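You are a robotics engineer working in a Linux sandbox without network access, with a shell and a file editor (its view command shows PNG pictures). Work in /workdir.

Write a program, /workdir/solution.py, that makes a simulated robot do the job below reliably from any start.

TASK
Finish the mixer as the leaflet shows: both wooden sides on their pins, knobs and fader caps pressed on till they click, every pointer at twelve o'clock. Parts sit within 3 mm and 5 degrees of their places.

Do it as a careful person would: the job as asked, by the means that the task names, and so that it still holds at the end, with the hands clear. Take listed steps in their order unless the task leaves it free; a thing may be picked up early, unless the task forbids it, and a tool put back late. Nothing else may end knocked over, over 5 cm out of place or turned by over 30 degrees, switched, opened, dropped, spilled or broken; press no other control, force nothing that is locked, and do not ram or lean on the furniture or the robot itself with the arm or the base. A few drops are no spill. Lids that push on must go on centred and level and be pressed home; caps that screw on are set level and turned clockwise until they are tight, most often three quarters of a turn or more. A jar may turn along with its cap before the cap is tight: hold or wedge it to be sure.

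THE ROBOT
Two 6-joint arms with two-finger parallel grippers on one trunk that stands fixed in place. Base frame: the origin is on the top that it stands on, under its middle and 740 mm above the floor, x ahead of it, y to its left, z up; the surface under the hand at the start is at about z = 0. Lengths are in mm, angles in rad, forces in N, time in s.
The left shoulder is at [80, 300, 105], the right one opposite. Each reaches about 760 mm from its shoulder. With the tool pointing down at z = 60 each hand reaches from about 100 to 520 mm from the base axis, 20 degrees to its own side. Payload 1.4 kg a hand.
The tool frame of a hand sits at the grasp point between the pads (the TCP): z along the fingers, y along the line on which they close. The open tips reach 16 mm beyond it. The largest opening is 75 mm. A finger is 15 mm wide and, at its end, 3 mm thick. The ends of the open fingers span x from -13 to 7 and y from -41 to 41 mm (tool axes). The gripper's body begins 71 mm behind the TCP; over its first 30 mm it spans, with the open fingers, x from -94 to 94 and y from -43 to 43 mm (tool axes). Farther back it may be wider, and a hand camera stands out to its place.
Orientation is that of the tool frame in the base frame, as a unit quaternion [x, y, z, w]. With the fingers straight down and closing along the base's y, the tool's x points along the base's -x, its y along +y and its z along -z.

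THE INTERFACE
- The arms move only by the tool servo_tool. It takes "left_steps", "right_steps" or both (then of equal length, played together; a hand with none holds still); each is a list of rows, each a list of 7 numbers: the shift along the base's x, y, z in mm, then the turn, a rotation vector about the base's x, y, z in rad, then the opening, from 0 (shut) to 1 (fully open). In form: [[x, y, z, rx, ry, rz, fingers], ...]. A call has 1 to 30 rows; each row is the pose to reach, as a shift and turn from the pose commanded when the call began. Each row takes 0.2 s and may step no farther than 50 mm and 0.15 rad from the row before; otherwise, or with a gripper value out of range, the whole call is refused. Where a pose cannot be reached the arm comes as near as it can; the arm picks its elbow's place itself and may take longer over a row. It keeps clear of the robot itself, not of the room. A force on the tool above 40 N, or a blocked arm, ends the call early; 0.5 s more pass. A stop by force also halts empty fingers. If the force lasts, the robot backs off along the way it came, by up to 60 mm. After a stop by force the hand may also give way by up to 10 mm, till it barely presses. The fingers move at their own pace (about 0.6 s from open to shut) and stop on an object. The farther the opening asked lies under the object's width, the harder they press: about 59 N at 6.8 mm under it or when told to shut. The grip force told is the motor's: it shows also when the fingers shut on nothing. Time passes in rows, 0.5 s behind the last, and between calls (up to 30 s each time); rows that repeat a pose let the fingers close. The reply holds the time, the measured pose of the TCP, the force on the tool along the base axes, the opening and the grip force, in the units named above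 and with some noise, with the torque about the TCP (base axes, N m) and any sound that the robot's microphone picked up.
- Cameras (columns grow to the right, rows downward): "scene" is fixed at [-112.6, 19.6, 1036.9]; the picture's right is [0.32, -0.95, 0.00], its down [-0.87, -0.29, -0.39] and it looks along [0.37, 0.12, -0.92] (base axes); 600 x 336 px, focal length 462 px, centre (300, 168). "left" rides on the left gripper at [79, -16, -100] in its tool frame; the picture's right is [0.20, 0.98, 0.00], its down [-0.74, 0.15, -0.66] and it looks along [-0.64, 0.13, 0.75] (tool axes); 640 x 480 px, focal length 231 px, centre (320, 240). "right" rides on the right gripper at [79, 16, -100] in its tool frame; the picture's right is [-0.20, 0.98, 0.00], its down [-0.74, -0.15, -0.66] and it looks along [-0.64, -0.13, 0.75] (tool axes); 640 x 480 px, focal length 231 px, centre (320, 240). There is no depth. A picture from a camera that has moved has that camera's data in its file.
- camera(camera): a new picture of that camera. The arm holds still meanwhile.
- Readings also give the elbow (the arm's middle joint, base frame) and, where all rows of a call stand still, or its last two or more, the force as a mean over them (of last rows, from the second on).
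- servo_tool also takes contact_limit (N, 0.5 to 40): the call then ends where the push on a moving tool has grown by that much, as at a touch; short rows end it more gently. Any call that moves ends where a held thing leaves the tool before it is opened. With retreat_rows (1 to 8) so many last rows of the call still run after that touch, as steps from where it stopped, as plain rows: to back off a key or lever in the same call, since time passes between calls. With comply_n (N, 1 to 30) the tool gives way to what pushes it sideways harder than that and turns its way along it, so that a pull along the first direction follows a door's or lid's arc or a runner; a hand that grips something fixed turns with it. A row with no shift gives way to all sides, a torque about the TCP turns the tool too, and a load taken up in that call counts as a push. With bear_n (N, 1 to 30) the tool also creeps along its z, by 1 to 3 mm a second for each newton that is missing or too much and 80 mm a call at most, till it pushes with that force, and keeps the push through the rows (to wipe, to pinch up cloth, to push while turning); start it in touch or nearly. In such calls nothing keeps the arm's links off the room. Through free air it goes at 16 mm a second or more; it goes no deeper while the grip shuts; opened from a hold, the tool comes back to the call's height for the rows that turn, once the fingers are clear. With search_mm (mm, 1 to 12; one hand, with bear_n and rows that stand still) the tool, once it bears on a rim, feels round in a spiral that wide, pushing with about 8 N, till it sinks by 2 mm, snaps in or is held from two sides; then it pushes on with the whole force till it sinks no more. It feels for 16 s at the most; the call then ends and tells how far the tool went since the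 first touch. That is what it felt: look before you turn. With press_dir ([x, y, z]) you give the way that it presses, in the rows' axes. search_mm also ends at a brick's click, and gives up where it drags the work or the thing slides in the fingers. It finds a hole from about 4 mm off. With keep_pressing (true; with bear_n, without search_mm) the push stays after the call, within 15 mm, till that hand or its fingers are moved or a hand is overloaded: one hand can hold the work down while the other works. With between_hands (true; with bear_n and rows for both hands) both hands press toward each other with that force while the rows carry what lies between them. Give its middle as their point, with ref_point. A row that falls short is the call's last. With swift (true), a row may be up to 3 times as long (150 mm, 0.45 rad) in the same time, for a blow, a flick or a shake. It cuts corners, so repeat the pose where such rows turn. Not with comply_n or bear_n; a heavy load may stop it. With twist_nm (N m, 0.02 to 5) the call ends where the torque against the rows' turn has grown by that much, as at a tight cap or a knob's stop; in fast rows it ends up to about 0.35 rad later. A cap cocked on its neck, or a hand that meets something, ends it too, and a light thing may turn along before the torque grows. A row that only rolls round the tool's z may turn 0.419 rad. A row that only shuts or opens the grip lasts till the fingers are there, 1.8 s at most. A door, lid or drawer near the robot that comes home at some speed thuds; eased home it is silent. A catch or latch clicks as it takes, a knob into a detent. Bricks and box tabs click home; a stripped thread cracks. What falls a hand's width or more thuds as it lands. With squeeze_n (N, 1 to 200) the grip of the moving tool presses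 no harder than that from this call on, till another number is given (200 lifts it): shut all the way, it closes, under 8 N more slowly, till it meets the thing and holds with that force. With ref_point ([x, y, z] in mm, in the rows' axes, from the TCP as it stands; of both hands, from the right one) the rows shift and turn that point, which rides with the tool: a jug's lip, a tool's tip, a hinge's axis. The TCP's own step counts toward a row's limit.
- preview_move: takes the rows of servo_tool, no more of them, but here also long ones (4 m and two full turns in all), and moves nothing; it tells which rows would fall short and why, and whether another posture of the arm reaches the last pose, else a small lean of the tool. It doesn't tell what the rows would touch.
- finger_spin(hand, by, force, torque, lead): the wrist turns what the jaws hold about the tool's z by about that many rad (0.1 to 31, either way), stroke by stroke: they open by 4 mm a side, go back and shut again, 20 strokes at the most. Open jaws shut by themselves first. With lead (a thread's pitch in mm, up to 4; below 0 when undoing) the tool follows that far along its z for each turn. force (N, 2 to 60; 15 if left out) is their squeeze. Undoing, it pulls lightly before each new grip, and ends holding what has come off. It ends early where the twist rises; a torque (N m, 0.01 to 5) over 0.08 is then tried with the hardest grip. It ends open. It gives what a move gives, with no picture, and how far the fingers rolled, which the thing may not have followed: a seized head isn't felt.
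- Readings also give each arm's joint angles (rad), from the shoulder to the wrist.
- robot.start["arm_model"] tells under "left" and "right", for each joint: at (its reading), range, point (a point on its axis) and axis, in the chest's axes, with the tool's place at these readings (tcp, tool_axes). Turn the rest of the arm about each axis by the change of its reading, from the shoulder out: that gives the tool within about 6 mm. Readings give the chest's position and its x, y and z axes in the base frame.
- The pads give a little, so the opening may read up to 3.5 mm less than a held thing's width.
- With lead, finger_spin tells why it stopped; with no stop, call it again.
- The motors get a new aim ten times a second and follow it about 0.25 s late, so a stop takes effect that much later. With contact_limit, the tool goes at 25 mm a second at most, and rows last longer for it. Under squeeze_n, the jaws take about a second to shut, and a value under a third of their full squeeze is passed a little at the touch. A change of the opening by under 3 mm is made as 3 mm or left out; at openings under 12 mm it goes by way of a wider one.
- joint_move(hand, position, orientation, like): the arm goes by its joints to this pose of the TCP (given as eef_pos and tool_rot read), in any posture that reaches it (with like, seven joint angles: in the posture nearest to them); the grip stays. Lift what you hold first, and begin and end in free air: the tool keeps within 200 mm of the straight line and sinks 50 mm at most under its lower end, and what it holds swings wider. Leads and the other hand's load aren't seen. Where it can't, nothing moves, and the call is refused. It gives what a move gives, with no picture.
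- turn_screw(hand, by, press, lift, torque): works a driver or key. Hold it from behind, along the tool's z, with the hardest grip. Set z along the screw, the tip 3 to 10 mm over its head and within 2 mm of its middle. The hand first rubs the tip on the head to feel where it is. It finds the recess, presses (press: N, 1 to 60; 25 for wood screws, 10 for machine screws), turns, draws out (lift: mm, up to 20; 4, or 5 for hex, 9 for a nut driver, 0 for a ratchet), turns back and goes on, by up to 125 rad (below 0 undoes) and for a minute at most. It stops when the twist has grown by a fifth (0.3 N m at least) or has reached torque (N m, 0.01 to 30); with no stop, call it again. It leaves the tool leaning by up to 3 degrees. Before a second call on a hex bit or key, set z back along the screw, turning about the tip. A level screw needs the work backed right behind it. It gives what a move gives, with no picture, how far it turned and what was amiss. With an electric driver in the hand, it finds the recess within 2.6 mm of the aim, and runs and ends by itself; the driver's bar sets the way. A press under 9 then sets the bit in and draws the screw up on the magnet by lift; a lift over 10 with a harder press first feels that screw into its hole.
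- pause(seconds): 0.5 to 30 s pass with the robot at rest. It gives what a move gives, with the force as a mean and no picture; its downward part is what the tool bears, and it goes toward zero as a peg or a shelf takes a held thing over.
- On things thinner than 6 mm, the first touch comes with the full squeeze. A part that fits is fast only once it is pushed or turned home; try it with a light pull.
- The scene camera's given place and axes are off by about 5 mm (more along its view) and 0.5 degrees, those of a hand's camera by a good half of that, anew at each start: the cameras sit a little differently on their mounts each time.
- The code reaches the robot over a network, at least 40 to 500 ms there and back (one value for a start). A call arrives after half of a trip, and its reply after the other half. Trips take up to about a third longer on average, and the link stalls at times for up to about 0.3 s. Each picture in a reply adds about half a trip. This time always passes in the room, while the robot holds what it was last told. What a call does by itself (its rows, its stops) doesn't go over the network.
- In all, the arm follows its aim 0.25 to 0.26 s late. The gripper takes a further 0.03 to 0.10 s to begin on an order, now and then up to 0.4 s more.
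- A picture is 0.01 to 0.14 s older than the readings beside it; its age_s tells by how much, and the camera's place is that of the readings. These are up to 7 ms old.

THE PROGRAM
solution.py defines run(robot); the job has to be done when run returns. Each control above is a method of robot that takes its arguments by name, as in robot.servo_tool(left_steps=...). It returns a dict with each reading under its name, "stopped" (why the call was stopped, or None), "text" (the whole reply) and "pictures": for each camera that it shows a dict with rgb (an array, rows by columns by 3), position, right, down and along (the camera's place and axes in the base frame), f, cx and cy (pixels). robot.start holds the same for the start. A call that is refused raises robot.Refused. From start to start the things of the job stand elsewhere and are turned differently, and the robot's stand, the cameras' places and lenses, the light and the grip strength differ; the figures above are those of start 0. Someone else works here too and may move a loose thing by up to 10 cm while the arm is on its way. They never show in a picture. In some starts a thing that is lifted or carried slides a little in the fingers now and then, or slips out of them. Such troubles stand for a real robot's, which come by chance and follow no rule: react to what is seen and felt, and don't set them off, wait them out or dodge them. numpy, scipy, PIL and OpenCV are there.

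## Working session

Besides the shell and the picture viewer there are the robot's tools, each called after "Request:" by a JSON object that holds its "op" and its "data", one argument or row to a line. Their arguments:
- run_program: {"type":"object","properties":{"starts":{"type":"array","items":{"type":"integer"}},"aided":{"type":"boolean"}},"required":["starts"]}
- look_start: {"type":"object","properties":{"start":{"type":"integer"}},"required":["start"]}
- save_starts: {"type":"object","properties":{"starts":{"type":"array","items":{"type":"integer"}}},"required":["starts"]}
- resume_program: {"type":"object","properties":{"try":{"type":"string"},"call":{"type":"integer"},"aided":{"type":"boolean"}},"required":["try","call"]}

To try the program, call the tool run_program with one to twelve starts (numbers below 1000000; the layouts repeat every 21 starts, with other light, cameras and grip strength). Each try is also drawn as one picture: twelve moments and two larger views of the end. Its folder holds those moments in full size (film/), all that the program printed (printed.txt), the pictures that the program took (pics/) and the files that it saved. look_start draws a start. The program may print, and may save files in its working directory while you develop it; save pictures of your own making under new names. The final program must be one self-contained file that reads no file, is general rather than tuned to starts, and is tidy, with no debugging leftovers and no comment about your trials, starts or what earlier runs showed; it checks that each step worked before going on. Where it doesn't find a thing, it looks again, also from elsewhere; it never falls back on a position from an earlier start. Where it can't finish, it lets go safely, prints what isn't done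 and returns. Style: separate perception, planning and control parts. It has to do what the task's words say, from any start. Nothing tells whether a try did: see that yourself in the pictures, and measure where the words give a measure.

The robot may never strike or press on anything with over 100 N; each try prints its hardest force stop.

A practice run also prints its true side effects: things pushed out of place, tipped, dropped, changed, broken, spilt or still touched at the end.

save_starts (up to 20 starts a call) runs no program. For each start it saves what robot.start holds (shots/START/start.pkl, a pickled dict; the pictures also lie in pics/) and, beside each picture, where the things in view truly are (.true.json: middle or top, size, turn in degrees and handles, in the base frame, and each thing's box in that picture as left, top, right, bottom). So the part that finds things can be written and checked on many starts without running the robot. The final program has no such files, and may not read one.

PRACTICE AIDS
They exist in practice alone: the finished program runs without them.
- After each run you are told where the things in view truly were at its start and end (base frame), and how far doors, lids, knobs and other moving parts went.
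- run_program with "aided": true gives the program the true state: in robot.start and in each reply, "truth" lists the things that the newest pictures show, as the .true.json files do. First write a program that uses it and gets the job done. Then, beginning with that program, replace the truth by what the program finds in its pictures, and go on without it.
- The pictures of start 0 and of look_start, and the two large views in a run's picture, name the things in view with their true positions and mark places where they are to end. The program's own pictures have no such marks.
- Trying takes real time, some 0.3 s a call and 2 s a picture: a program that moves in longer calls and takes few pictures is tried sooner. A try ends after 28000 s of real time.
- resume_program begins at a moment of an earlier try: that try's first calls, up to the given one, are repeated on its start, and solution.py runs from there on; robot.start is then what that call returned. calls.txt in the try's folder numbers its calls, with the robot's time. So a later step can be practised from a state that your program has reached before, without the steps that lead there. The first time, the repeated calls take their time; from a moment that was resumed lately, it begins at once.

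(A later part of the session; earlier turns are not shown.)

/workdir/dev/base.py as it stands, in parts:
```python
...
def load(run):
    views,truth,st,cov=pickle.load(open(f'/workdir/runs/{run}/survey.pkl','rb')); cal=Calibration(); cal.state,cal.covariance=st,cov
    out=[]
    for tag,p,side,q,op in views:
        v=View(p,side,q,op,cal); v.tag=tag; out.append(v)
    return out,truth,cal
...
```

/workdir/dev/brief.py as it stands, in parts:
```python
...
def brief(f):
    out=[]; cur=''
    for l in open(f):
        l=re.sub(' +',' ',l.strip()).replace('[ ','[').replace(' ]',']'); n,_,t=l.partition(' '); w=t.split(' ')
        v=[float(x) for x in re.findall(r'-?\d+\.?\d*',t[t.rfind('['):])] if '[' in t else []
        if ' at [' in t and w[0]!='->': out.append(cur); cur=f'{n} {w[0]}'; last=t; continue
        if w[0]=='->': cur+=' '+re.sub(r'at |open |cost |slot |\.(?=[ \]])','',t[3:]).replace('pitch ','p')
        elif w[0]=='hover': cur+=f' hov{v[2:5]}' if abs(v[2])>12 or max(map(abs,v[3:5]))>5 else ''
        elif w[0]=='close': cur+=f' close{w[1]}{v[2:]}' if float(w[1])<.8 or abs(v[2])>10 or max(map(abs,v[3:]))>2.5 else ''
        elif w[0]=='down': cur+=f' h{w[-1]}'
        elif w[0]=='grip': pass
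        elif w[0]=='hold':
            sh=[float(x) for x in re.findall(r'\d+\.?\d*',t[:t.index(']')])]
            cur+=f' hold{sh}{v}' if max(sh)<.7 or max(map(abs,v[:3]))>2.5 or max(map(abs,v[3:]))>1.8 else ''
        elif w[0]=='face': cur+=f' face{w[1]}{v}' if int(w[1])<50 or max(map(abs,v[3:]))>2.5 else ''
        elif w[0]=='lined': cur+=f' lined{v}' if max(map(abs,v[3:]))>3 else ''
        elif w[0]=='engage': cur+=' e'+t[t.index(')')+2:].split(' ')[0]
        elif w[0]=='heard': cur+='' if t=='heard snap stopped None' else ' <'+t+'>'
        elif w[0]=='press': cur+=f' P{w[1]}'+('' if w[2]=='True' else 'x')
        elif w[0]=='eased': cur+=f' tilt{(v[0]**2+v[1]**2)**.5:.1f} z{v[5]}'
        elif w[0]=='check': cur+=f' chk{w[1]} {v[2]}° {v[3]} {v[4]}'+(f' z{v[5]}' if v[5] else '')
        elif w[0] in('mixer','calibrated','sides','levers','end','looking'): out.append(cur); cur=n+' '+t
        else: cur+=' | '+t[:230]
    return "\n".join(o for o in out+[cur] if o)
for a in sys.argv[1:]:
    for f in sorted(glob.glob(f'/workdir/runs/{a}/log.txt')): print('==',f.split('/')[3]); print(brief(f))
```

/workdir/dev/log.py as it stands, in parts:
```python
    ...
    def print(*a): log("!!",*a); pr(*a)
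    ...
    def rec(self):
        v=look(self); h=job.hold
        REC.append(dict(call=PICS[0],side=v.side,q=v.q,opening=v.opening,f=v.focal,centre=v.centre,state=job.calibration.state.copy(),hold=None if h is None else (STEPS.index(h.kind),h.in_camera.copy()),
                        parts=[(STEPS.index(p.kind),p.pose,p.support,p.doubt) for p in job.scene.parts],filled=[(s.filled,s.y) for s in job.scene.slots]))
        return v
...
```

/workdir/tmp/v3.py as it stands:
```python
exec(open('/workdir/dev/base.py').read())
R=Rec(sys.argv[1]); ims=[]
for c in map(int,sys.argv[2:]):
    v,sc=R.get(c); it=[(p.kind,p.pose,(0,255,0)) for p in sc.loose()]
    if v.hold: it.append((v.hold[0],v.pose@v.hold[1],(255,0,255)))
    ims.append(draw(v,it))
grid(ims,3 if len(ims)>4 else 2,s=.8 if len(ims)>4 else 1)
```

```bash
cd /workdir; python3 dev/brief.py '019_*' | cut -c1-330
```

```text
== 019_start0
056 mixer [344.4 91.9] -90.1001739847793
073 calibrated 1 [137, 91, 112, 65, 118, 89, 145]
089 calibrated -1 [118, 51, 101, 84, 82, 83, 91]
089 sides [1, -1] parts [2, 4, 4, 1, 4, 1] 49
089 walnut | recognise [0.7 0.8 0.7 0.7 0.7] L [313 246] p0 34 0.3 -114 | recognise [] | recognise [] | recognise [0.7 0.6 0.6 0.7 0.3] close1[0.2, 0.9, -8.0, 8.2] | !! walnut side: it has moved
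098 walnut | recognise [0.7 0.8 0.7 0.7 0.7] hov[-0.3, -0.8, 6.7] L [312 246] p0 34 0.3 -114 | recognise [0.7 0.7 0.6 0.7 0.3] close1[0.2, 0.5, -6.7, 5.7] h1.3 e-5.8 | lowered [-0.1 -0.3 -0.1 -0.7 0.2 -1.2] P14x tilt0.3 z-0.9 chk0.92 0.0° -1.4 0.1 z-7.7
120 walnut | recognise [] | recognise [1. 1. 0.9 0.9 1.] hov[1.0, 3.1, 6.7] R [214 -32] p12 34 2.3 114 | recognise [0.6 0.6 0.5 0.5 0.6] close1[0.1, 0.3, -6.9, 1.6] h1.8 hold[0.7][1.1, -0.1, 0.0, 0.7, 1.6, 3.8] e3.7 e-5.0 | lowered [-0.4 0. 0. -0.1 0.7 -2.2] P14x tilt0.5 z-1.7 chk0.72 0.0° 0.3 -1.1 z-0.7
148 red | recognise [1. 1. 1. 1. 1.] L [286 323] p0 35 0.0 -42 | recognise [1. 1. 1. 1. 1.] h-0.1 e-5.8 P14 tilt0.1 z-0.7 chk0.88 0.7° -0.5 0.0
170 red | recognise [] | recognise [1. 1. 1. 1. 1.] L [428 380] p0 35 0.9 -82 | recognise [] | recognise [1. 1. 1. 1. 1.] h0.0 e0.1 e-5.6 P14 tilt0.1 z-0.7 chk0.86 7.1° -0.4 -0.5 | turned [0.3 0.2 -2.2 0.2 -0.3 -4.] [0.01, 0.03, 0.33] chk0.91 6.9° -0.4 -0.3 | turned [-0.1 0.1 -2.7 -1.3 0.3 -2.8] [0.07, 0.0, 0.34] chk0.94 6.3° -0
208 red | recognise [1. 1. 1. 1. 1.] hov[-34.2, -1.2, -0.1] L [141 -182] p12 35 2.1 -2 | recognise [0.8 0.8 0.8 0.8 0.9] h0.7 e-4.4 P14 tilt0.3 z0.2 chk0.79 1.7° 0.8 -0.3
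229 red | recognise [0.9 0.9 0.9 0.9 0.9] R [283 -238] p-24 35 1.5 38 | recognise [] | recognise [] | recognise [0.9 0.9 0.9 0.9 0.9] h0.5 hold[0.6][0.0, 0.0, 1.0, -0.8, -0.6, 0.0] lined[0.3, -0.6, 0.3, -3.5, -1.4, 2.2] e-0.7 e-0.1 e-0.0 e-8.9 P14 tilt0.5 z-0.9 chk0.8 0.3° 0.2 -0.7
262 blue | recognise [] | recognise [1. 1. 1. 1. 1.] L [349 364] p0 35 0.0 -2 | recognise [1. 1. 1. 1. 1.] h-0.2 e-6.0 P14 tilt0.2 z-0.3 chk0.98 -0.9° -0.3 0.1
284 blue | recognise [1. 1. 1. 1. 1.] L [381 318] p0 35 0.1 -42 | recognise [0.9 0.9 0.9 0.9 0.9] h-0.1 e-5.2 P14 tilt0.6 z0.0 chk0.97 1.4° -0.1 0.0
305 blue | recognise [1. 1. 0.9 1. 1.] R [350 -234] p-12 35 0.8 38 | recognise [0.9 0.1 0.9 0.9 0.9] h-0.9 hold[0.6][0.0, 0.0, 1.1, 0.6, -0.6, 0.0] e-1.6 e0.4 e-0.0 e0.6 e0.1 e-0.1 e-0.1 e0.7 | !! blue knob: it would not go on | put down [220. 80.] 0.6
349 blue | recognise [0.8 0.8 0.8 0.8 0.8] R [220 82] p-12 35 0.8 38 | recognise [0.8 0.8 0.8] h-0.8 e-1.3 e-5.5 P14 tilt0.4 z-1.1 chk0.93 3.8° 0.3 -0.3 | turned [-0.6 0.2 -2.4 0.7 0.3 -1.6] [-0.16, 0.14, 0.46] chk0.87 4.2° 0.3 -0.3 | turned [-0.4 0.4 -2.5 0.5 0.3 -2.2] [-0.14, 0.12, 0.44] chk0.88 3.3° 0.3 -0.3
387 blue | recognise [0.9 1. 1. 1. 1.] R [479 -89] p34 35 23.7 -82 RELAY | recognise [0.9 0.9 0.9 1. 0.9] h0.2 | put down [220. 80.] 0.9
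402 blue | recognise [1. 1. 1. 1. 1.] L [217 82] p0 35 0.0 -82 | recognise [0.8 0.9 0.8 0.8 0.8] h-0.4 e-6.6 P14 tilt0.3 z0.0 chk0.88 -1.3° 0.4 -0.3
424 yellow | recognise [1. 1. 1. 1. 1.] L [294 -101] p12 41 1.7 80 | recognise [0.9 0.9 0.9 0.9 0.9] h0.1 e-8.1 P14 tilt0.1 z-0.1 chk0.78 -0.2° 0.5 -0.2
444 levers [np.float64(-29.9), np.float64(-55.0), np.float64(-39.7), np.float64(-61.8)]
444 white | recognise [1. 1. 1. 1. 1.] L [178 239] p0 42 1.0 -2 | recognise [0.9 0.9 0.9 0.9] h-0.4 hold[0.6, 0.6, 0.5][0.0, 0.0, -0.1, 0.0, -0.3, 1.6] e-6.2 P14 tilt0.4 z-1.0 chk1.0 -0.4° 0.4 -0.3
464 white | recognise [0.9 0.9 0.9 0.9 0.9] R [409 -220] p-24 32 1.6 -42 | recognise [1. 1. 1. 1. 1.] h-1.4 e-4.5 P14 tilt0.4 z0.3 chk0.94 -0.4° 0.5 0.0
487 white | recognise [0.9 0.9 0.9 0.9] R [420 -98] p12 32 1.7 38 | recognise [0.8 0.8 0.8 0.8] h-0.9 e-0.4 e-0.6 e-1.2 e-0.1 e0.3 e-6.6 P14 tilt0.3 z0.1 chk0.95 -2.7° 0.1 0.2
523 looking around for white cap
526 looking around for white cap
528 levers [np.float64(-35.8)]
528 green | recognise [0.3] | recognise [] | recognise [1. 1. 1. 1. 1.] L [480 280] p0 42 4.8 80 | recognise [0.9 0.9 0.9 0.9 0.9] h-0.2 e-6.3 P14 tilt0.4 z0.8 chk0.95 -0.3° -0.3 0.1
552 end 1173.8 NoneType: None | 
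== 019_start1
056 mixer [329.4 35.3] -90.150951523645
072 calibrated 1 [131, 92, 126, 127, 124, 104, 111]
089 calibrated -1 [142, 55, 90, 86, 132, 106, 110]
089 sides [1, -1] parts [2, 4, 4, 1, 4, 1] 40
089 walnut | recognise [0.9 0.9 0.9 0.9 0.9] L [250 168] p0 34 2.0 -114 | recognise [] | recognise [] | recognise [0.7 0.6 0.6 0.7 0.3] h-0.1 hold[0.9][0.6, 0.1, -0.2, -0.5, 0.7, -2.1] hold[0.8, 0.8, 0.8][-3.1, 0.0, 0.1, 0.4, -2.4, -2.8] lined[-0.3, 3.4, 0.0, -2.0, -1.0, 5.6] e-6.5 | lowered [0. -0.2 0.2 -0.3 -0.1 -0.8] P14x til
116 walnut | recognise [] | recognise [0.9 0.9 0.9 0.9 0.9] R [502 -267] p12 34 17.2 114 RELAY | recognise [0.8 0.8 0.8 0.8 0.8] h2.8 | put down [180. -20.] 0.8
132 walnut | recognise [0.9 0.7 0.8 0.9 0.9] R [181 -23] p0 34 0.1 114 | recognise [0.8 0.8 0.8 0.8 0.5] close1[-0.1, -0.2, 0.6, 6.1] h1.0 hold[0.9][0.5, -0.1, 0.1, 0.2, -0.3, -3.2] e-7.4 | lowered [-0.2 -0.1 0. -0.4 0.1 -1.2] P14x tilt0.2 z3.2 chk0.84 0.1° -0.7 -0.2 z5.1
154 red | recognise [1. 1. 1. 1. 1.] R [321 -254] p0 35 0.0 38 | recognise [0.9 0.9 0.9 0.9 0.9] h-0.2 e-7.5 P14 tilt0.5 z-0.5 chk0.91 0.6° 0.5 -0.1
175 red | recognise [1. 1. 1. 1. 1.] L [147 99] p0 35 0.0 -42 | recognise [0.8 0.8 0.8 0.8 0.8] h-0.4 lined[1.5, -0.5, 0.2, 1.7, -1.9, -13.9] e19.4 hold[0.4, 0.7, 0.7][0.0, 0.0, 0.1, 0.1, 0.0, -7.1] lined[-1.8, 0.3, -0.3, -1.2, 1.1, 19.3] e-8.3 P14x tilt1.6 z7.4 P20x tilt2.4 z17.5 P27x tilt3.3 z22.0 | !! red knob: it would not g
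208 red | recognise [] | !! red knob: it is not where it was seen
210 red | recognise [1. 1. 1. 1. 1.] L [128 32] p0 35 0.0 -42 | recognise [0.9 0.9 0.9 0.9 0.9] h-0.3 lined[0.9, 0.5, 0.3, 2.4, -3.1, -8.3] lined[0.9, 0.6, 0.7, 2.1, -1.9, -4.4] e8.5 hold[0.2, 0.1, 0.7][0.0, 0.0, 0.2, 0.0, 0.0, -3.2] lined[-0.5, -0.7, -0.6, -4.3, 0.7, 7.0] lined[-0.2, -0.8, -0.1, -3.3, 0.9, 3.0] e-0.6 e-0.2 e0.2
271 red | recognise [] | recognise [0.9 0.9 0.9 0.9 0.9] L [250 345] p-24 35 1.5 -42 | recognise [0.9 0.9 1. 0.9 1.] h-0.6 face92[0.0, 0.1, -6.0, -10.5, 2.3, -0.8] lined[4.1, 1.2, -4.9, 9.1, 0.9, -8.2] lined[0.4, 0.7, 0.6, 5.5, -0.2, -5.0] lined[0.5, 0.6, 0.8, 4.8, -0.8, -4.1] | !! red knob: it could not be lined up | put down [
297 red | recognise [1. 1. 1. 1. 1.] L [200 118] p0 35 0.0 -42 | recognise [0.8 0.8 0.8 0.8 0.8] h-0.5 lined[1.1, 0.5, 0.0, 1.0, -4.4, -7.0] e6.1 hold[0.4, 0.4, 0.3][0.0, 0.0, 0.1, 0.0, 0.1, 0.1] lined[0.2, -0.5, -0.5, -3.5, -1.0, 0.1] hold[0.4, 0.4, 0.4][0.0, 0.0, 0.1, 0.0, 0.0, 0.0] e-0.2 hold[0.4, 0.4, 0.4][0.0, 0.0, -0.7, 0.
359 red | recognise [1. 1. 1. 1. 1.] hov[-13.6, -0.9, 1.3] L [188 66] p0 35 0.0 -42 | recognise [0.8 0.9 0.9 0.9 0.8] h-0.1 hold[1.0][0.0, 0.0, 2.6, 0.6, -0.2, 0.0] lined[0.3, 0.5, 0.2, 1.7, -2.0, -3.9] e7.2 hold[0.4, 0.6, 0.6][0.0, 0.0, 0.0, 0.0, 0.0, -3.0] lined[-0.9, -0.4, 0.0, -0.4, 2.5, 5.4] e0.6 e2.6 e-0.5 e-0.2 e-0.9 e-0.
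407 red | recognise [1. 1. 0.9 1. 1.] hov[9.4, 8.4, -3.1] L [189 62] p0 35 0.0 -42 | recognise [0.9 0.9 0.9 0.9 0.9] h-0.0 hold[1.0][0.0, 0.0, 3.1, 0.7, -0.3, 0.0] lined[0.1, 0.5, 0.0, 2.5, -1.8, -3.6] e7.8 hold[0.4, 0.6, 0.7][0.0, 0.0, 0.0, 0.0, 0.0, -3.4] lined[-0.7, -0.8, 0.2, -1.0, 0.2, 6.3] e0.5 e1.8 e0.2 e0.1 e-1.1 lined[-
460 red | recognise [0.9 0.9 1. 0.9 1.] L [206 124] p0 35 0.0 -42 | recognise [0.9 0.9 0.9 0.9] h-0.6 hold[0.6, 0.7, 0.6][0.0, 0.0, 1.4, 0.0, 0.1, -4.5] lined[1.1, 0.3, -1.9, 0.7, -3.1, 1.6] e3.9 lined[-1.3, -0.6, -1.0, -0.6, 3.4, 4.1] e3.0 hold[0.6, 0.6, 0.6][0.0, 0.0, 1.5, 0.0, 0.0, -0.1] e1.7 hold[0.3, 0.3, 0.3][0.0, 0.0, 0.9
518 red | recognise [1. 1. 1. 1. 1.] hov[0.8, 8.8, -0.8] L [188 64] p0 35 0.0 -42 | recognise [0.8 0.8 0.8 0.8 0.8] h-0.4 hold[1.0][0.0, 0.0, 4.2, -0.2, -0.1, 0.0] lined[0.1, 0.4, 0.8, 0.3, -1.2, -3.1] e7.9 hold[0.5, 0.6, 0.6][0.0, 0.0, 0.0, 0.0, 0.0, -3.7] lined[-0.6, -0.5, 0.0, -0.1, 2.8, 7.1] e0.5 hold[0.6, 0.6, 0.6][0.0, 0.0
576 red | recognise [0.9 0.9 0.9 0.9 0.9]
578 red | recognise [0.3 0.4 0.3 0.3 0.3] | recognise [0.4 0.4 0.3 0.4 0.3] L [185 93] p0 35 0.0 -42 | recognise [] | recognise [] | recognise [0.4 0.3] | !! red knob: it is not where it was seen | put down [180. 60.] -1.3
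589 red | recognise [] | recognise [] | !! red knob: it is not where it was seen
591 red | recognise [] | recognise [0.4 0.4 0.3 0.4 0.4] | recognise [0.3 0.3 0.4 0.3 0.4] | !! red knob: it is not where it was seen
593 red | recognise [1. 1. 1. 1. 1.] L [225 176] p-12 35 0.6 -2 | recognise [1. 1. 1. 1. 1.] h-0.4 e5.7 hold[0.5, 0.5, 0.5][0.0, 0.0, 0.4, 0.0, 0.0, 0.0] e2.9 hold[0.4, 0.4, 0.4][0.0, 0.0, 0.6, 0.0, 0.1, 0.0] lined[-0.4, -0.4, -0.9, -1.5, -0.4, 3.1] e3.8 hold[0.1, 0.1, 0.6][0.0, 0.0, 0.0, 0.0, 0.0, -6.1] lined[0.1, 0.0, 0.0, -2.
645 red | recognise [0.4 0.4 0.4 0.5 0.5] hov[-30.9, -3.2, -1.3]
647 red | recognise [0.2 0.1 0.2 0.5 0.2] R [199 9] p0 35 12.2 -42 RELAY | recognise [] | recognise [0.1 0.3 0.1] | !! red knob: it is not where it was seen | put down [180. 20.] -0.1
663 red | recognise [] | !! red knob: it is not where it was seen
668 red | recognise [0.2 0.7 0.4 0.5 0.2] hov[-28.1, -0.7, -0.6] R [201 9] p-12 35 0.2 -2 | recognise [0.3 0.2] | recognise [0.1 0.3 0.2 0.1] | !! red knob: it is not where it was seen
679 red | recognise [0.3 0.3] | recognise [0.3] | !! red knob: it is not where it was seen
682 red | recognise [1. 1. 1. 1.] L [184 66] p0 35 6.1 -42 | recognise [0.8 0.8 0.8 0.8 0.8] h-0.1 | !! red knob: a pose is out of reach | put down [160. 20.] -0.0
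703 red | recognise [1. 1. 1. 1. 1.] L [160 21] p-12 35 0.3 -42 | recognise [0.9 0.8 0.8 0.8 0.9] h-0.0 e7.3 hold[0.6, 0.6, 0.6][0.0, 0.0, -0.1, 0.0, 0.0, 0.1] lined[-1.0, -0.9, 0.1, -1.5, 3.9, 3.5] hold[0.6, 0.5, 0.5][0.0, 0.0, -0.5, 0.0, 0.0, 0.1] e4.3 hold[0.1, 0.2, 0.2][0.0, 0.0, 0.0, 0.0, 0.1, 0.0] e-0.1 hold[0.1, 0.2, 0.1]
759 red | recognise [0.3 0.4 0.3 0.2 0.2] | recognise [0.2 0.3 0.3 0.3 0.3] | !! red knob: it is not where it was seen | put down [180. 20.] -5.5
770 red <heard thud stopped None> | recognise [] | !! red knob: it is not where it was seen
776 blue | recognise [1. 1. 1. 1. 1.] L [367 206] p0 35 0.0 -2 | recognise [1. 1. 1. 1. 1.] h28.3 | !! blue knob: the fingers landed on something
785 blue | recognise [] | recognise [1. 1. 1. 1. 1.] L [374 292] p0 35 0.1 -82 | recognise [1. 1. 1. 1. 1.] h11.8 | !! blue knob: the fingers landed on something
793 blue | recognise [] | recognise [] | recognise [0.9 1. 0.9 0.9 1.] R [173 -237] p0 35 0.0 38 | recognise [0.9 0.9 0.9 0.9 0.9] h-0.2 face118[-0.1, 0.1, -7.8, -13.0, 13.7, -0.1] lined[0.2, 0.1, -7.5, 6.6, -10.9, 1.0] e-9.1 P14 tilt0.1 z0.0 chk0.89 -1.9° 0.0 0.1
816 blue | recognise [0.9 0.9 0.9 0.9 0.9] R [314 -141] p12 35 1.7 -42 | recognise [0.8 0.8 0.8 0.8 0.8] h-0.6 lined[0.3, 0.7, -0.6, 4.9, 0.7, 5.0] e-5.3 P14 tilt0.4 z1.1 | !! blue knob: a pose is out of reach
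836 blue | recognise [1. 0.9 1. 1. 1.] L [366 206] p0 35 2.9 -82 | recognise [1. 1. 1. 1. 1.] h6.0 hold[0.7][0.0, 0.0, -3.9, 2.4, 1.5, 0.0] hold[0.6, 0.6, 0.4][0.0, 0.0, -0.1, 0.0, 0.0, 0.0] e5.3 e-5.3 P14 tilt0.3 z-1.2 chk0.82 0.7° -0.5 -0.5
862 blue | recognise [0.9 1. 0.9 0.9 0.9] L [373 294] p-24 35 3.3 -2 | recognise [0.9 0.1 0.9 0.9 0.9] h-0.2 e-4.9 P14 tilt0.6 z-1.1 chk0.9 -1.3° -0.2 -0.6
884 yellow | recognise [1. 1. 1. 1. 1.] R [262 -153] p0 41 0.5 80 | recognise [0.8 0.9 0.9 0.8 0.8] close1[1.2, -0.4, 2.8, 0.0] h-0.5 e-8.7 P14 tilt0.2 z-0.2 chk0.87 -0.4° -0.4 -0.2
906 levers [np.float64(-29.9), np.float64(-55.0), np.float64(-39.7), np.float64(-62.0)]
906 white | recognise [1. 1. 1.] R [405 -180] p0 32 0.0 38 | recognise [0.9 0.8 0.8] close1[0.2, -3.4, 0.3, 0.0] h-0.8 e-0.4 e-0.9 e-0.7 e-4.6 P14 tilt0.3 z1.0 chk0.94 0.2° 0.0 0.2
936 white | recognise [0.9 0.9 0.9 1.] L [280 212] p0 32 0.0 -42 | recognise [0.8 0.6 0.8 0.8] h-1.0 e-6.1 P14 tilt0.6 z0.9 chk0.98 -0.1° 0.3 -0.3
957 white | recognise [0.9 1. 1.] L [297 360] p0 32 10.3 -2 | recognise [0.9 0.4 0.9] h-0.3 e-7.5 P14 tilt0.5 z0.6 chk0.9 0.6° -0.3 -0.1
977 looking around for white cap | recognise []
980 looking around for white cap
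982 levers [np.float64(-35.8)]
982 green | recognise [1. 1. 1. 1. 1.] L [280 259] p0 42 1.6 80 | recognise [0.9 0.9 0.9 0.9] h-0.7 e-7.6 P14 tilt0.3 z0.8 chk0.89 -0.2° -0.2 0.1
1004 end 2494.8 NoneType: None | 
== 019_start13
056 mixer [262.8 -23.2] -86.17771089569568
073 calibrated 1 [140, 65, 133, 93, 135, 93, 115]
090 calibrated -1 [134, 109, 47, 96, 93, 64, 78] | recognise []
090 sides [1, -1] parts [2, 4, 4, 1, 4, 1] 46
090 walnut | recognise [] | recognise [0.4 0.4 0.4 0.4 0.4] R [296 -176] p0 34 0.1 114 | recognise [0.5 0.4 0.4 0.2 0.5] h1.8 hold[0.4][0.3, 0.0, 0.0, -0.6, 0.2, -1.0] e-0.5 e-0.6 e-1.0 <heard None stopped stopped in row 12 (right hand): the held thing left the tool; the commanded pose is now the measured one> | text [0.59, 0.21
120 walnut | recognise [0.9 0.9 0.9 0.9 0.9] L [322 154] p0 34 0.1 -114 | recognise [] | recognise [0.6 0.6 0.6 0.7 0.3] close1[-0.2, -2.4, -0.8, -9.0] h2.7 hold[0.9][-1.3, -0.2, -0.1, -0.9, 0.4, 5.2] e-6.6 | lowered [0.2 0.1 -0.1 0.3 0.4 -4.3] P14x tilt0.2 z-4.6 P20x tilt0.5 z-4.5 P27x tilt0.4 z-4.1 | !! walnut side: it would n
150 walnut | recognise [0.9 0.9 0.8 0.9 0.9] L [141 -19] p0 34 0.1 -114 | recognise [] | recognise [0.9 0.9 0.8 0.8 0.5] close1[-0.2, 0.7, -0.2, 3.3] h4.0 hold[0.9][-1.2, -0.2, 0.2, 1.5, -1.9, 5.3] e-5.4 | lowered [0.8 -0.3 -0.1 -1.6 0. -5.6] P14x tilt0.9 z-5.7 P20x tilt0.9 z-5.5 P27x tilt0.9 z-5.4 | !! walnut side: it would not
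178 walnut | recognise [0.8 0.9 0.8 0.8 0.9] hov[-0.1, -2.9, 7.5] L [143 -28] p0 34 0.1 -114 | recognise [0.9 0.9 0.9 0.8 0.4] close1[0.0, 0.1, -7.8, 2.2] h2.9 hold[0.9][-0.8, -0.1, 0.1, 0.6, -0.3, 3.4] e-6.5 | lowered [0.2 -0.2 0. 0.5 -0.8 -2.3] P14x tilt0.3 z-1.7 chk0.93 0.1° -0.1 -0.1 z-1.8
200 looking around for walnut side | recognise []
221 looking around for walnut side
223 red | recognise [0.9 0.9 0.9 0.9 0.9] R [298 -288] p0 35 0.0 38 | recognise [0.7 0.8 0.7 0.8] | recognise [] | recognise [1. 1. 1. 0.9 1.] h0.2 e-6.5 P14 tilt0.1 z0.4 chk0.86 -1.8° 0.4 -0.3
244 red | recognise [1. 1. 1. 1. 1.] R [87 -103] p0 35 0.0 -2 | recognise [0.9 0.9 0.9 0.9 0.9] h-0.1 e-7.0 P14 tilt0.6 z1.3 chk0.83 10.3° -0.3 -0.7 | turned [0.1 0.1 -2.8 -0.6 -0.6 -2.8] [0.15, 0.1, 0.41] chk0.83 10.7° -0.3 -0.6 | turned [0.1 0.2 -3.1 -1.1 -0.6 -3.3] [0.04, 0.07, 0.41] chk0.86 10.2° -0.3 -0.4
279 red | recognise [1. 1. 1. 1. 1.] L [194 174] p0 35 0.0 -82 | recognise [1. 1. 1. 1. 1.] h-0.8 e-6.5 P14 tilt0.2 z0.0 chk0.87 0.3° 0.4 -0.2
302 red | recognise [1. 1. 1. 1. 1.] L [398 297] p0 35 0.1 -42 | recognise [1. 1. 1. 1. 1.] h-0.5 e-6.1 P14 tilt0.6 z-0.4 chk0.93 0.7° 0.0 0.1
322 blue | recognise [0.9 1. 0.9 0.9 0.9] R [247 -309] p0 35 0.0 -42 | recognise [0.8 0.1 0.8 0.9 0.8] h0.5 e-7.2 P14 tilt0.1 z-0.2 chk0.75 0.1° -0.4 -0.4
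344 blue | recognise [] | recognise [] | recognise [] | recognise [0.9 0.9 0.9 0.9 0.9] R [378 -218] p0 35 0.0 -2 | recognise [] | recognise [0.9 0.9 0.8 0.9 0.9] h0.1 hold[0.6][0.0, 0.0, 2.4, 1.0, -0.5, 0.0] e-7.4 P14 tilt0.4 z-0.5 chk0.85 -1.4° -0.5 -0.1
364 blue | recognise [1. 1. 0.9 0.9 0.9] L [192 229] p0 35 0.8 -82 | recognise [1. 0.9 1. 1. 1.] h-0.8 e-7.6 P14 tilt0.5 z0.3 chk0.88 0.5° 0.4 0.0
386 blue | recognise [] | recognise [] | recognise [0.9 0.9 0.9 0.9 0.9] hov[-17.1, -0.5, 1.1] L [457 224] p-24 35 7.7 38 | recognise [0.8 0.8 0.7 0.7 0.7] h-0.2 e-7.4 P14 tilt0.5 z0.6 chk0.67 0.4° 0.1 -0.4
408 yellow | recognise [1. 1. 1. 1. 1.] R [298 -238] p0 41 0.5 80 | recognise [] | recognise [0.9 0.9 0.9 0.9 0.9] h0.3 hold[0.6, 0.6, 0.6][0.0, 0.0, 0.0, 0.1, 0.1, 0.0] e-4.5 P14 tilt0.1 z-0.4 chk0.84 -0.8° -0.4 -0.1
431 levers [np.float64(-30.2), np.float64(-54.7), np.float64(-39.8), np.float64(-61.9)]
431 white | recognise [0.9 0.9 0.9 0.9] R [342 -290] p0 32 0.0 -2 | recognise [0.8 0.8 0.8 0.8] | recognise [] | recognise [0.7 0.7 0.7 0.7] h0.2 hold[0.6][0.0, 0.0, 0.8, 0.0, 0.4, 0.0] e-4.6 P14 tilt0.5 z0.3 chk0.9 -0.5° 0.2 0.0
452 white | recognise [0.9 0.9 0.9 0.9] R [387 -348] p0 32 0.0 38 | recognise [0.6 0.6 0.5 0.5] h0.4 hold[0.6][0.0, 0.0, 1.6, 0.0, 0.0, 0.0] e-5.7 P14 tilt0.4 z0.3 chk0.95 -1.1° 0.3 0.1
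473 white | recognise [1. 1. 1. 1. 0.7] L [233 243] p0 42 1.3 -82 | recognise [0.9 0.5 0.9 0.9] h-0.5 e-6.1 P14 tilt0.4 z0.7 chk0.99 -0.1° -0.5 -0.3
495 white | recognise [0.9 0.9 0.9] L [395 216] p12 32 3.1 -42 | recognise [0.8 0.8 0.8 0.8] h-0.3 e-0.5 e-0.5 e-0.3 e-1.0 e-6.2 P14 tilt0.1 z0.0 chk0.93 0.2° -0.3 0.1
527 levers [np.float64(-35.9)]
527 green | recognise [1. 1. 1. 1. 1.] L [324 217] p12 42 2.7 80 | recognise [0.9 0.4 0.9 0.9 0.9] h-0.0 e-5.2 P14 tilt0.5 z0.9 chk0.93 -0.6° 0.6 0.0
550 end 1158.9 NoneType: None | 
== 019_start16
056 mixer [276.3 73.5] 93.78413851354713
072 calibrated 1 [141, 83, 119, 65, 123, 108, 67]
089 calibrated -1 [146, 106, 132, 77, 100, 117, 114]
089 sides [1, -1] parts [2, 4, 4, 1, 4, 1] 47
089 walnut | recognise [1. 1. 1. 1. 1.] hov[-1.9, 5.5, -7.0] R [308 -89] p12 34 1.8 -114 | recognise [0.9 0.8 0.9 0.9 0.8] h1.7 e-6.6 | lowered [-0.4 -0.4 0.1 -0.9 0.7 -4.1] P14x tilt0.9 z-3.5 P20x tilt0.9 z-3.2 P27x tilt0.9 z-3.0 | !! walnut side: it would not go home | put down [120. 80.] 2.8
118 walnut | recognise [0.9 0.9 0.9 0.9 0.9] L [118 84] p0 34 0.1 114 | recognise [0.7 0.7 0.7 0.7 0.7] close1[0.0, 1.1, -4.5, 0.0] h0.6 face144[0.3, -0.3, 0.1, 3.5, -0.4, -2.1] lined[-0.2, -0.3, 0.2, -0.6, -4.2, -0.4] e2.0 e1.5 e1.1 e-7.2 | lowered [0.4 -0.4 0.1 -1.5 -1.1 -1.3] P14x tilt0.6 z-1.3 chk0.57 -0.1° 0.0 0.3 z0.2
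156 walnut | recognise [0.9 0.9 0.9 0.9 0.9] hov[0.2, 4.1, 17.0]
159 looking around for walnut side
162 looking around for walnut side
164 red | recognise [1. 1. 1. 1. 1.] hov[-3.0, 6.8, 5.4] L [412 339] p0 35 0.0 -82 | recognise [] | recognise [0.9 0.9 1. 0.9 0.9] close1[1.0, 0.8, 3.2, 0.0] h1.1 e-7.2 P14 tilt0.1 z-0.3 chk0.83 0.0° 0.0 0.0
186 red | recognise [1. 1. 1. 1. 1.] hov[-2.0, 7.9, 0.8] L [272 297] p0 35 0.0 38 | recognise [1. 1. 1. 1. 1.] h0.3 e-7.2 P14 tilt0.3 z-1.4 chk0.88 7.1° -0.3 0.1 | turned [-0.5 0. -3.4 -0.4 1.2 -2.6] [0.11, 0.01, 0.44] chk0.88 9.9° -0.1 0.0 | turned [-0.4 -0.1 -3.4 0.5 0.8 -2.2] [0.1, -0.04, 0.47] chk0.86 8.4° -0.2 0.3
222 red | recognise [1. 1. 1. 1. 1.] L [122 -63] p-12 35 0.4 -2 | recognise [0.9 0.9 0.9 0.9 0.9] h1.4 e-7.0 P14 tilt0.3 z-1.6 chk0.8 0.7° 0.0 0.5
243 red | recognise [1. 1. 1. 1. 1.] R [224 -244] p0 35 0.0 -42 | recognise [1. 1. 0.9 1. 1.] h-0.2 e-6.7 P14 tilt0.6 z-0.3 chk0.94 -1.1° 0.4 -0.1
265 blue | recognise [1. 1. 0.9 1. 1.] R [84 -155] p0 35 0.0 -82 | recognise [0.9 0.9 0.9 0.9 0.9] h-1.1 hold[0.6][0.0, 0.0, 0.6, 0.3, 0.5, 0.0] hold[0.6, 0.6, 0.3][0.0, 0.0, 0.1, 0.0, 0.0, 0.0] e-5.5 P14 tilt0.3 z0.3 chk0.85 0.3° -0.4 -0.4
285 blue | recognise [1. 1. 1. 1. 1.] R [324 -164] p0 35 0.0 -2 | recognise [] | recognise [] | recognise [1. 1. 1. 1. 1.] h-0.4 e-5.2 P14 tilt0.1 z0.3 chk0.86 -1.0° 0.2 0.6
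305 blue | recognise [1. 1. 1. 1. 1.] hov[18.0, 0.9, 2.9] L [440 388] p0 35 0.1 -42 | recognise [0.1] | recognise [0.9 0.9 0.9 0.9 0.9] close1[0.7, -3.2, 1.4, 0.0] h1.4 hold[1.0][0.0, -0.1, 0.0, 1.9, 0.7, 0.0] e-6.8 P14 tilt0.4 z-0.8 chk0.92 -2.0° -0.4 -0.2
327 blue | recognise [1. 1. 1. 1. 1.] L [357 289] p0 35 0.0 38 | recognise [0.8 0.4 0.8 0.8] | recognise [1. 1. 1. 1. 1.] h-0.1 e-5.5 P14 tilt0.2 z-0.7 chk0.97 -0.7° -0.4 -0.1
348 yellow | recognise [0.9 0.9 0.9 0.9 0.9] L [213 -151] p0 34 4.8 80 | recognise [0.7 0.7 0.6 0.6 0.6] h1.6 e-5.7 P14 tilt0.1 z-0.8 chk0.95 -0.1° 0.0 -0.1
369 levers [np.float64(-30.1), np.float64(-55.2), np.float64(-40.1), np.float64(-62.1)]
369 white | recognise [0.9 0.9 0.9 0.9] L [224 282] p0 32 0.0 -2 | recognise [0.8 0.8 0.5 0.8 0.8] h0.1 e-5.6 P14 tilt0.2 z0.6 chk0.91 0.2° 0.2 -0.1
390 white | recognise [1. 1. 1.] L [237 395] p0 32 0.0 38 | recognise [0.9 0.9 0.9 0.9] h-0.1 e-6.1 P14 tilt0.6 z0.0 chk0.91 0.2° -0.1 0.1
411 white | recognise [1. 1. 1.] R [277 -189] p12 32 1.7 -42 | recognise [0.9 0.9 0.9 0.9] h-0.7 e-7.8 P14 tilt0.4 z1.4 chk0.81 -0.1° 0.1 0.1
433 white | recognise [1. 1. 1.] R [438 -57] p0 32 2.6 -82 | recognise [0.8 0.8 0.5 0.8 0.8] h0.9 e1.0 e-5.5 P14 tilt0.6 z-0.8 chk0.98 -0.2° -0.2 -0.1
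457 levers [np.float64(-36.3)]
457 green | recognise [1. 1. 1. 1. 1.] L [438 187] p12 25 3.9 80 | recognise [0.9 0.9 0.9 0.9 0.9] h0.4 hold[0.6][0.0, 0.0, 1.4, 0.3, -2.0, 0.0] e-6.2 P14 tilt0.2 z0.2 chk0.88 -0.8° -0.2 -0.1
480 end 1069.6 NoneType: None | 
== 019_start5
056 mixer [315.5 -10.6] 176.15591151464147
072 calibrated 1 [103, 128, 85, 114, 54, 130, 41]
089 calibrated -1 [127, 86, 93, 114, 70, 86, 78] | recognise [] | recognise [] | recognise []
089 sides [1, -1] parts [2, 4, 4, 1, 4, 1] 38
089 walnut | recognise [0.8 0.7 0.7 0.8 0.8] R [263 -161] p0 34 0.2 114 | recognise [0.8 0.7 0.7 0.4 0.8] h0.9 hold[0.7][1.7, -0.1, 0.4, 0.5, 1.4, -3.9] e-4.6 | lowered [0. -0.3 -0.1 -0.1 0.2 -1.7] P14x tilt0.1 z2.2 chk0.78 -0.2° -0.1 -0.3 z-0.3
112 looking around for walnut side | recognise []
203 looking around for walnut side | recognise [0.1] | recognise []
287 red | recognise [] | recognise [] | recognise [0.9 0.9 0.9 0.9 0.9] R [306 -243] p0 35 0.0 -82 | recognise [0.9 0.9 0.8 0.9 0.8] h-0.4 e-8.0 P14 tilt0.2 z0.6 chk0.85 0.8° -0.1 0.2
307 red | recognise [0.9 0.9 0.9 0.9 0.9] R [349 -303] p0 35 0.0 -42 | recognise [0.9 0.9 0.9 0.9 0.9] h0.0 hold[0.5, 0.5, 0.6][0.0, 0.0, -1.1, 0.1, 0.0, 0.2] e-6.4 P14 tilt0.2 z-0.5 chk0.87 8.6° -0.4 0.2 | turned [0.1 -0.5 -3.3 -1.9 0.4 -2.4] [0.02, 0.15, 0.45] chk0.9 9.0° -0.4 0.2 | turned [-0.2 -0.6 -3.4 -1.3 0.2 -2.3] [0.03,
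342 red | recognise [1. 1. 1. 1. 0.9] R [224 195] p-12 35 0.3 38 | !! red knob: the robot's body is in the way
347 red | recognise [1. 1. 1. 1. 1.] L [224 194] p0 35 0.0 -2 | recognise [1. 1. 1. 1. 1.] h1.5 e-7.0 P14 tilt0.8 z-1.0 chk0.85 1.8° 0.5 -0.1
370 red | recognise [1. 1. 1. 1. 1.] L [93 75] p12 35 1.7 38 | recognise [1. 0.9 0.9 1. 1.] h-0.1 e-8.0 P14 tilt0.1 z-0.2 chk0.89 2.8° 0.6 0.4
391 blue | recognise [] | recognise [1. 1. 1. 1. 1.] L [353 305] p0 35 0.2 38 | recognise [0.9 0.9 0.9 0.9 0.9] h-0.1 e-5.4 P14 tilt0.2 z0.0 chk0.98 -1.6° -0.5 -0.1
412 blue | recognise [] | recognise [] | recognise [1. 1. 1. 1. 1.] R [12 -126] p0 35 0.0 -42 | recognise [0.9 0.9 0.9 0.9 0.1] h-0.2 e-4.8 P14 tilt0.4 z-0.3 chk0.97 -0.3° 0.1 -0.1
434 blue | recognise [1. 1. 0.9 0.9 0.9] L [318 115] p0 35 0.7 -2 | recognise [0.9 1. 0.9 0.9 0.9] h-0.3 e-8.0 P14 tilt0.3 z-0.1 chk0.85 -1.1° -0.1 0.2
457 blue | recognise [0.8 0.9 0.8 0.8 0.8] R [464 -227] p0 35 3.4 -82 | recognise [0.8 0.1 0.8 0.8 0.8] h0.3 e-7.0 P14 tilt0.4 z-1.2 chk0.91 0.4° -0.5 -0.2
479 yellow | recognise [0.9 0.9 0.9 0.9 0.9] R [387 -182] p0 41 1.7 80 | recognise [0.9 0.9 0.9 0.9 0.9] h-0.5 hold[0.4, 0.4, 0.2][0.0, 0.0, 0.8, -0.1, 0.0, 0.2] e-0.7 hold[0.4, 0.4, 0.4][0.0, 0.0, 0.4, -0.1, 0.0, 0.1] e-7.5 P14 tilt0.5 z0.4 chk0.65 0.0° 0.4 -0.6
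503 levers [np.float64(-30.1), np.float64(-55.0), np.float64(-40.0), np.float64(-61.8)]
503 white | recognise [1. 1. 1. 1.] R [414 -249] p0 32 0.0 -2 | recognise [0.9 0.9 0.9 0.9] h-0.3 e-6.3 P14 tilt0.6 z0.7 chk0.94 0.1° 0.3 0.2
525 white | recognise [0.9 0.9 0.9 0.9] R [368 -362] p0 32 0.5 -82 | recognise [0.8 0.7 0.8 0.8] h-0.3 e-5.2 P14 tilt0.2 z1.0 chk0.96 0.4° 0.2 0.1
546 white | recognise [] | recognise [1. 1. 1. 1.] L [384 205] p0 32 0.0 -42 | recognise [0.9 0.8 0.9] h-0.4 e-5.6 P14 tilt0.3 z0.0 chk0.95 -0.4° -0.2 0.2
568 white | recognise [1. 1. 1. 0.7 1.] L [122 147] p0 42 1.0 38 | recognise [1. 1. 1. 1.] h-0.3 e-4.6 P14 tilt0.2 z0.5 chk1.0 -0.4° 0.6 0.2
588 levers [np.float64(-36.0)]
588 green | recognise [0.9 0.9 0.9 0.9 0.9] L [394 157] p0 42 1.2 80 | recognise [0.9 0.8 0.4 0.8] h-0.2 e-0.5 e-6.3 P14 tilt0.7 z0.5 chk0.84 0.2° 0.4 0.0
612 end 1328.1 NoneType: None | 
== 019_start9
056 mixer [321.1 -427.1] -87.20240902616457
056 calibrated 1 []
073 calibrated -1 [142, 85, 121, 127, 97, 102, 67]
073 sides [-1] parts [2, 4, 4, 1, 4, 1] 31
073 walnut | recognise [0.9 0.9 0.9 0.9 0.9] hov[-17.3, 10.7, 10.5] R [232 -580] p0 34 0.7 -114 | recognise [1. 1. 0.9 1. 1.] h1.9 hold[0.6][-0.6, -0.1, -0.2, -0.2, 0.2, -1.3] hold[1.0, 1.0, 1.0][-0.2, 0.0, 0.1, 0.8, 0.0, -3.1] lined[0.3, 0.1, -0.1, -0.4, -0.9, 4.1] e-7.1 | lowered [0. -0.1 0.2 0.4 0. -0.3] P14x tilt0.1 z2.7 chk
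095 walnut | recognise [0.9 0.9 0.9 0.9 0.9] hov[-0.3, -0.3, 9.8] R [241 -249] p0 34 0.1 114 | recognise [0.9 0.9 0.9 0.9 0.9] h1.6 hold[0.6][0.1, 0.0, -1.2, 1.3, -1.5, 1.0] hold[1.0, 1.0, 1.0][-1.6, 0.0, 1.0, -0.6, -0.9, -6.3] lined[-0.5, 1.5, -0.9, -1.2, 1.3, 8.3] e-5.9 | lowered [0.3 -0.2 0. 0.3 -0.1 -2.6] P14x tilt0.1 z3.7 c
117 red | recognise [1. 1. 0.9 1. 0.9] R [399 -161] p0 35 0.0 -2 | recognise [1. 0.9 1. 1. 0.9] h-0.3 e-7.4 P14 tilt0.1 z-0.1 chk0.9 -1.2° 0.2 0.1
138 red | recognise [1. 1. 1. 1. 1.] R [254 -707] p0 35 0.3 -42 | recognise [1. 1. 1. 1. 1.] h0.8 hold[1.0][0.0, -0.1, 1.9, 2.0, -0.2, 0.0] lined[0.1, -0.9, 0.1, 0.7, -0.7, -3.3] e-4.9 P14 tilt0.1 z-0.4 chk0.95 7.3° -0.5 -0.2 | turned [0. 0.3 -1.7 -0.1 0. -2.6] [0.04, 0.05, 0.22] chk0.94 8.5° -0.4 0.0 | turned [0.2 0.1 -1.6 -0.2
172 red | recognise [] | recognise [1. 1. 1. 1. 1.] R [79 -595] p0 35 0.3 -82 | recognise [0.9 0.9 0.9 0.9 0.9] h0.2 e-5.8 P14 tilt0.0 z0.4 chk0.89 1.5° 0.5 -0.3
194 red | recognise [1. 1. 1. 1. 1.] hov[18.7, -0.3, 0.2] R [113 -231] p0 35 0.6 38 | !! red knob: the robot's body is in the way
199 red | recognise [0.9 0.9 0.9 0.9 0.9] R [113 -231] p-12 35 4.0 38 | !! red knob: the robot's body is in the way
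203 red | recognise [1. 1. 0.9 0.9 0.9] R [113 -231] p-24 35 5.8 38 | recognise [1. 1. 1. 1. 1.] h0.3 e-6.2 P14 tilt0.3 z0.0 chk0.83 -0.5° 0.0 -0.4
223 blue | recognise [1. 1. 1. 1. 1.] R [369 -647] p0 35 0.0 -2 | recognise [] | recognise [0.9 0.9 0.9 0.9 0.9] h-0.1 e-6.2 P14 tilt0.3 z-0.4 chk0.94 0.0° 0.0 0.2
243 blue | recognise [] | recognise [1. 1. 1. 1. 1.] R [294 -148] p0 35 0.2 -42 | recognise [1. 0.9 0.9 0.9 0.9] h-0.4 hold[0.9][0.0, 0.0, -3.0, 0.1, -0.7, 0.0] e-6.5 P14 tilt0.2 z0.2 chk0.95 1.0° 0.1 0.2
263 blue | recognise [0.9 0.9 0.9 0.9 0.9] R [121 -680] p0 35 0.0 38 | recognise [1. 1. 1. 1. 1.] h-0.1 e-5.5 P14 tilt0.3 z-0.3 chk0.95 1.8° 0.4 -0.6
284 blue | recognise [1. 1. 1. 1. 1.] R [259 -145] p0 35 0.3 -82 | recognise [0.9 0.9 0.9 0.9 0.9] h-0.3 hold[1.0][0.0, 0.0, -3.1, -0.4, -0.3, 0.0] e-5.9 P14 tilt0.3 z-0.2 chk0.87 3.0° 0.6 -0.3
305 yellow | recognise [1. 1. 1. 1. 1.] R [215 -688] p0 41 0.1 80 | recognise [1. 1. 1. 1. 1.] h0.1 e-5.9 P14 tilt0.1 z0.0 chk0.91 1.0° 0.5 -0.3
326 levers [np.float64(-29.7), np.float64(-54.9), np.float64(-39.8), np.float64(-62.0)]
326 white | recognise [0.9 0.9 0.9] R [285 -190] p0 32 0.0 38 | recognise [0.9 0.9 0.9] h-0.3 e-6.8 P14 tilt0.5 z0.2 chk0.99 -1.2° 0.1 0.2
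346 white | recognise [1. 1. 1. 0.6 1.] R [223 -77] p0 42 1.0 -2 | recognise [0.9 0.9 0.9 0.9] h0.1 e-6.8 P14 tilt0.3 z-0.2 chk0.97 0.4° 0.5 -0.2
368 white | recognise [] | recognise [1. 0.7 1. 1. 1.] R [433 -609] p12 32 1.7 -42 | recognise [0.9 0.9 0.9 0.9 0.9] h-0.1 e-7.0 P14 tilt0.1 z0.5 chk0.94 -0.4° 0.1 0.2
388 white | recognise [0.9 0.9 0.9 0.9] R [417 -745] p34 32 16.7 -82 RELAY | recognise [] | recognise [] | !! white cap: it is not where it was seen
396 white | recognise [0.9 0.9 0.4 0.9 0.9] R [360 -711] p-12 42 2.1 -82 | recognise [1. 1. 1. 1. 0.6] h-0.2 e-7.4 P14 tilt0.2 z0.1 chk1.0 0.4° -0.4 0.4
417 levers [np.float64(-36.0)]
417 green | recognise [1. 1. 1. 0.9 1.] R [444 -256] p0 42 1.1 80 | recognise [0.9 0.9 0.9 0.9 0.9] h0.5 e-5.5 P14 tilt0.4 z0.0 chk0.97 0.9° 0.3 0.0
438 end 899.5 NoneType: None | 
```

```bash
cd /workdir; python3 - <<'E'
s=open('dev/brief.py').read()
s=s.replace("        elif w[0]=='grip': pass","        elif w[0] in('grip','recognise','lowered'): pass")
s=s.replace("cur+=f' close{w[1]}{v[2:]}' if float(w[1])<.8 or abs(v[2])>10 or max(map(abs,v[3:]))>2.5","cur+=f' close{v[2:]}' if abs(v[2])>10 or max(map(abs,v[3:]))>3.5")
s=s.replace("if max(sh)<.7 or","if max(sh)<.45 or")
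s=s.replace("cur+=f' tilt{(v[0]**2+v[1]**2)**.5:.1f} z{v[5]}'","cur+=(f' tilt{(v[0]**2+v[1]**2)**.5:.1f}' if v[0]**2+v[1]**2>1 else '')+f' d{v[3]},{v[4]},{v[5]}'")
s=s.replace("for a in sys.argv[1:]:",'''def dull(l):
    m=re.fullmatch(r'\\d+ \\w+( hov\\[.*?\\])? [LR] \\[.*?\\] p-?\\d+ \\d+ [\\d.]+ -?\\d+ h(-?[\\d.]+)( e\\S+){1,2} P14x? d\\S+ chk([\\d.]+) (\\S+)° (\\S+) (\\S+)',l)
    return l.split()[1] in('mixer','levers','calibrated') or bool(m) and abs(float(m[2]))<2.5 and abs(float(m[5]))<2.6
ALL='-a' in sys.argv
for a in [a for a in sys.argv[1:] if a!='-a']:''')
s=s.replace("print(brief(f))","print('\\n'.join(l for l in brief(f).split('\\n') if ALL or not dull(l)))")
open('dev/brief.py','w').write(s)
E
sed -n '/^175/,/^208/p' runs/019_start1/log.txt | cut -c1-150 | head -30; python3 tmp/v3.py 019_start1 184 186 188 191 193 209 2>&1 | tail -3; python3 -c "
import pickle; d=pickle.load(open('runs/019_start1/rec.pkl','rb')); print([r['call'] for r in d['rec'] if 170<r['call']<215])"
```

```text
175 red knob L at [146.  95.] pitch 0 open 35 cost 0.5 slot -42  408.7
179   recognise [1. 1. 1. 1. 1.]
179   hover [0.  0.  1.5 3.6 2.6 0. ]
179   -> L at [147.  99.] pitch 0 open 35 cost 0.0 slot -42 
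183   recognise [0.8 0.8 0.8 0.8 0.8]
183   close 1 [ 0.   0.   2.2 -0.7  0.5  0. ]
184   down [-0.6  0.   0.   0.6  1.5  0.4] h -0.4
185   grip 15.4
187   hold [1.] [ 0.   0.  -1.5 -0.2 -0.3  0. ]
191   face 91 [ 0.  -0.1  0.2 -0.4  1.  -0.4]
191   hold [1.  0.6 0.7] [0.  0.  0.2 0.1 0.  0.1]
191   lined up [  1.5  -0.5   0.2   1.7  -1.9 -13.9]
192   engage (0, 0) 19.4 [-1.  -1.4]
194   face 100 [ 0.1 -0.1 -0.1  0.7 -0.6 -0.2]
194   hold [0.4 0.7 0.7] [ 0.   0.   0.1  0.1  0.  -7.1]
194   lined up [-1.8  0.3 -0.3 -1.2  1.1 19.3]
195   engage (0, 0) -8.3 [0.7 0.2]
196   press 14 False [ 0.3 -1.8  0.1 -2.7 -1.2  8.5] [0.3, -1.9, 10.0]
197   eased [ 0.4 -1.6  0.1 -2.  -1.3  7.4]
198   press 20 False [  1.6  -2.1   0.3  -0.9 -11.1  20.4] [-0.9, -1.7, 8.5]
199   eased [  2.   -1.4   0.2   1.  -12.6  17.5]
200   press 27 False [  1.9  -2.4   0.2  -1.2 -15.3  24.3] [0.3, -3.0, 16.9]
201   eased [  2.8  -1.7   0.2   0.8 -17.4  22. ]
201 !! red knob: it would not go home
206   put down [180.  20.] -1.8
208 red knob L at [180.  20.] pitch 0 open 35 cost 0.0 slot -42  493.3
         ~~~~~^^^
  File "<string>", line 26, in get
KeyError: 184
[174, 179, 183, 187, 191, 194, 210, 213]
```

```bash
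cd /workdir; python3 tmp/v3.py 019_start1 187 191 194 210; sed -n '/^089 wal/,/^154/p' runs/019_start1/log.txt | grep -v recog | cut -c1-120 | head -24
```

```text
089 walnut side L at [253. 168.] pitch 0 open 34 cost 2.9 slot -114  217.7
094   hover [ 0.   0.   0.4  0.  -2.8 -1. ]
094   -> L at [250. 168.] pitch 0 open 34 cost 2.0 slot -114 
098   close 1 [ 0.   0.  -0.2  1.1 -0.1  0.6]
099   down [ 0.   0.  -0.1 -0.2 -0.1  0.1] h -0.1
100   grip 15.4
102   hold [0.9] [ 0.6  0.1 -0.2 -0.5  0.7 -2.1]
105   face 152 [ 0.1 -0.1 -0.1 -0.2 -0.7  0.5]
105   hold [0.8 0.8 0.8] [-3.1  0.   0.1  0.4 -2.4 -2.8]
105   lined up [-0.3  3.4  0.  -2.  -1.   5.6]
107   face 154 [ 0.  -0.1  0.   0.5 -0.1  0.2]
107   hold [0.8 0.8 0.8] [-0.4  0.   0.   0.  -0.2 -0.1]
107   lined up [-0.1  0.7 -0.1  0.8  1.  -0.6]
109   engage (0, 0) -6.5 [1.  0.2]
110   lowered [ 0.  -0.2  0.2 -0.3 -0.1 -0.8]
111   press 14 False [-0.3 -0.3  0.  -1.6  1.   1.8] [0.8, -1.2, 13.1]
112   eased [-0.1 -0.3  0.2 -1.  -0.2  0.9]
115   face 134 [ 0.   0.   0.   0.1  0.2 -0.3]
115   check 0.83 [ 0.   0.  -0.2 -1.2  0.8 -7.3]
116 walnut side R at [ 499. -268.] pitch 12 open 34 cost 17.2 slot 114 RELAY 285.5
120   hover [ 0.   0.   0.1 -0.9  2.5 -2.2]
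120   -> R at [ 502. -267.] pitch 12 open 34 cost 17.2 slot 114 RELAY
124   close 1 [ 0.   0.  -0.1  0.4  0.9 -0.5]
125   down [ 0.1 -0.7  0.  -3.2 -0.3 -2.2] h 2.8
```

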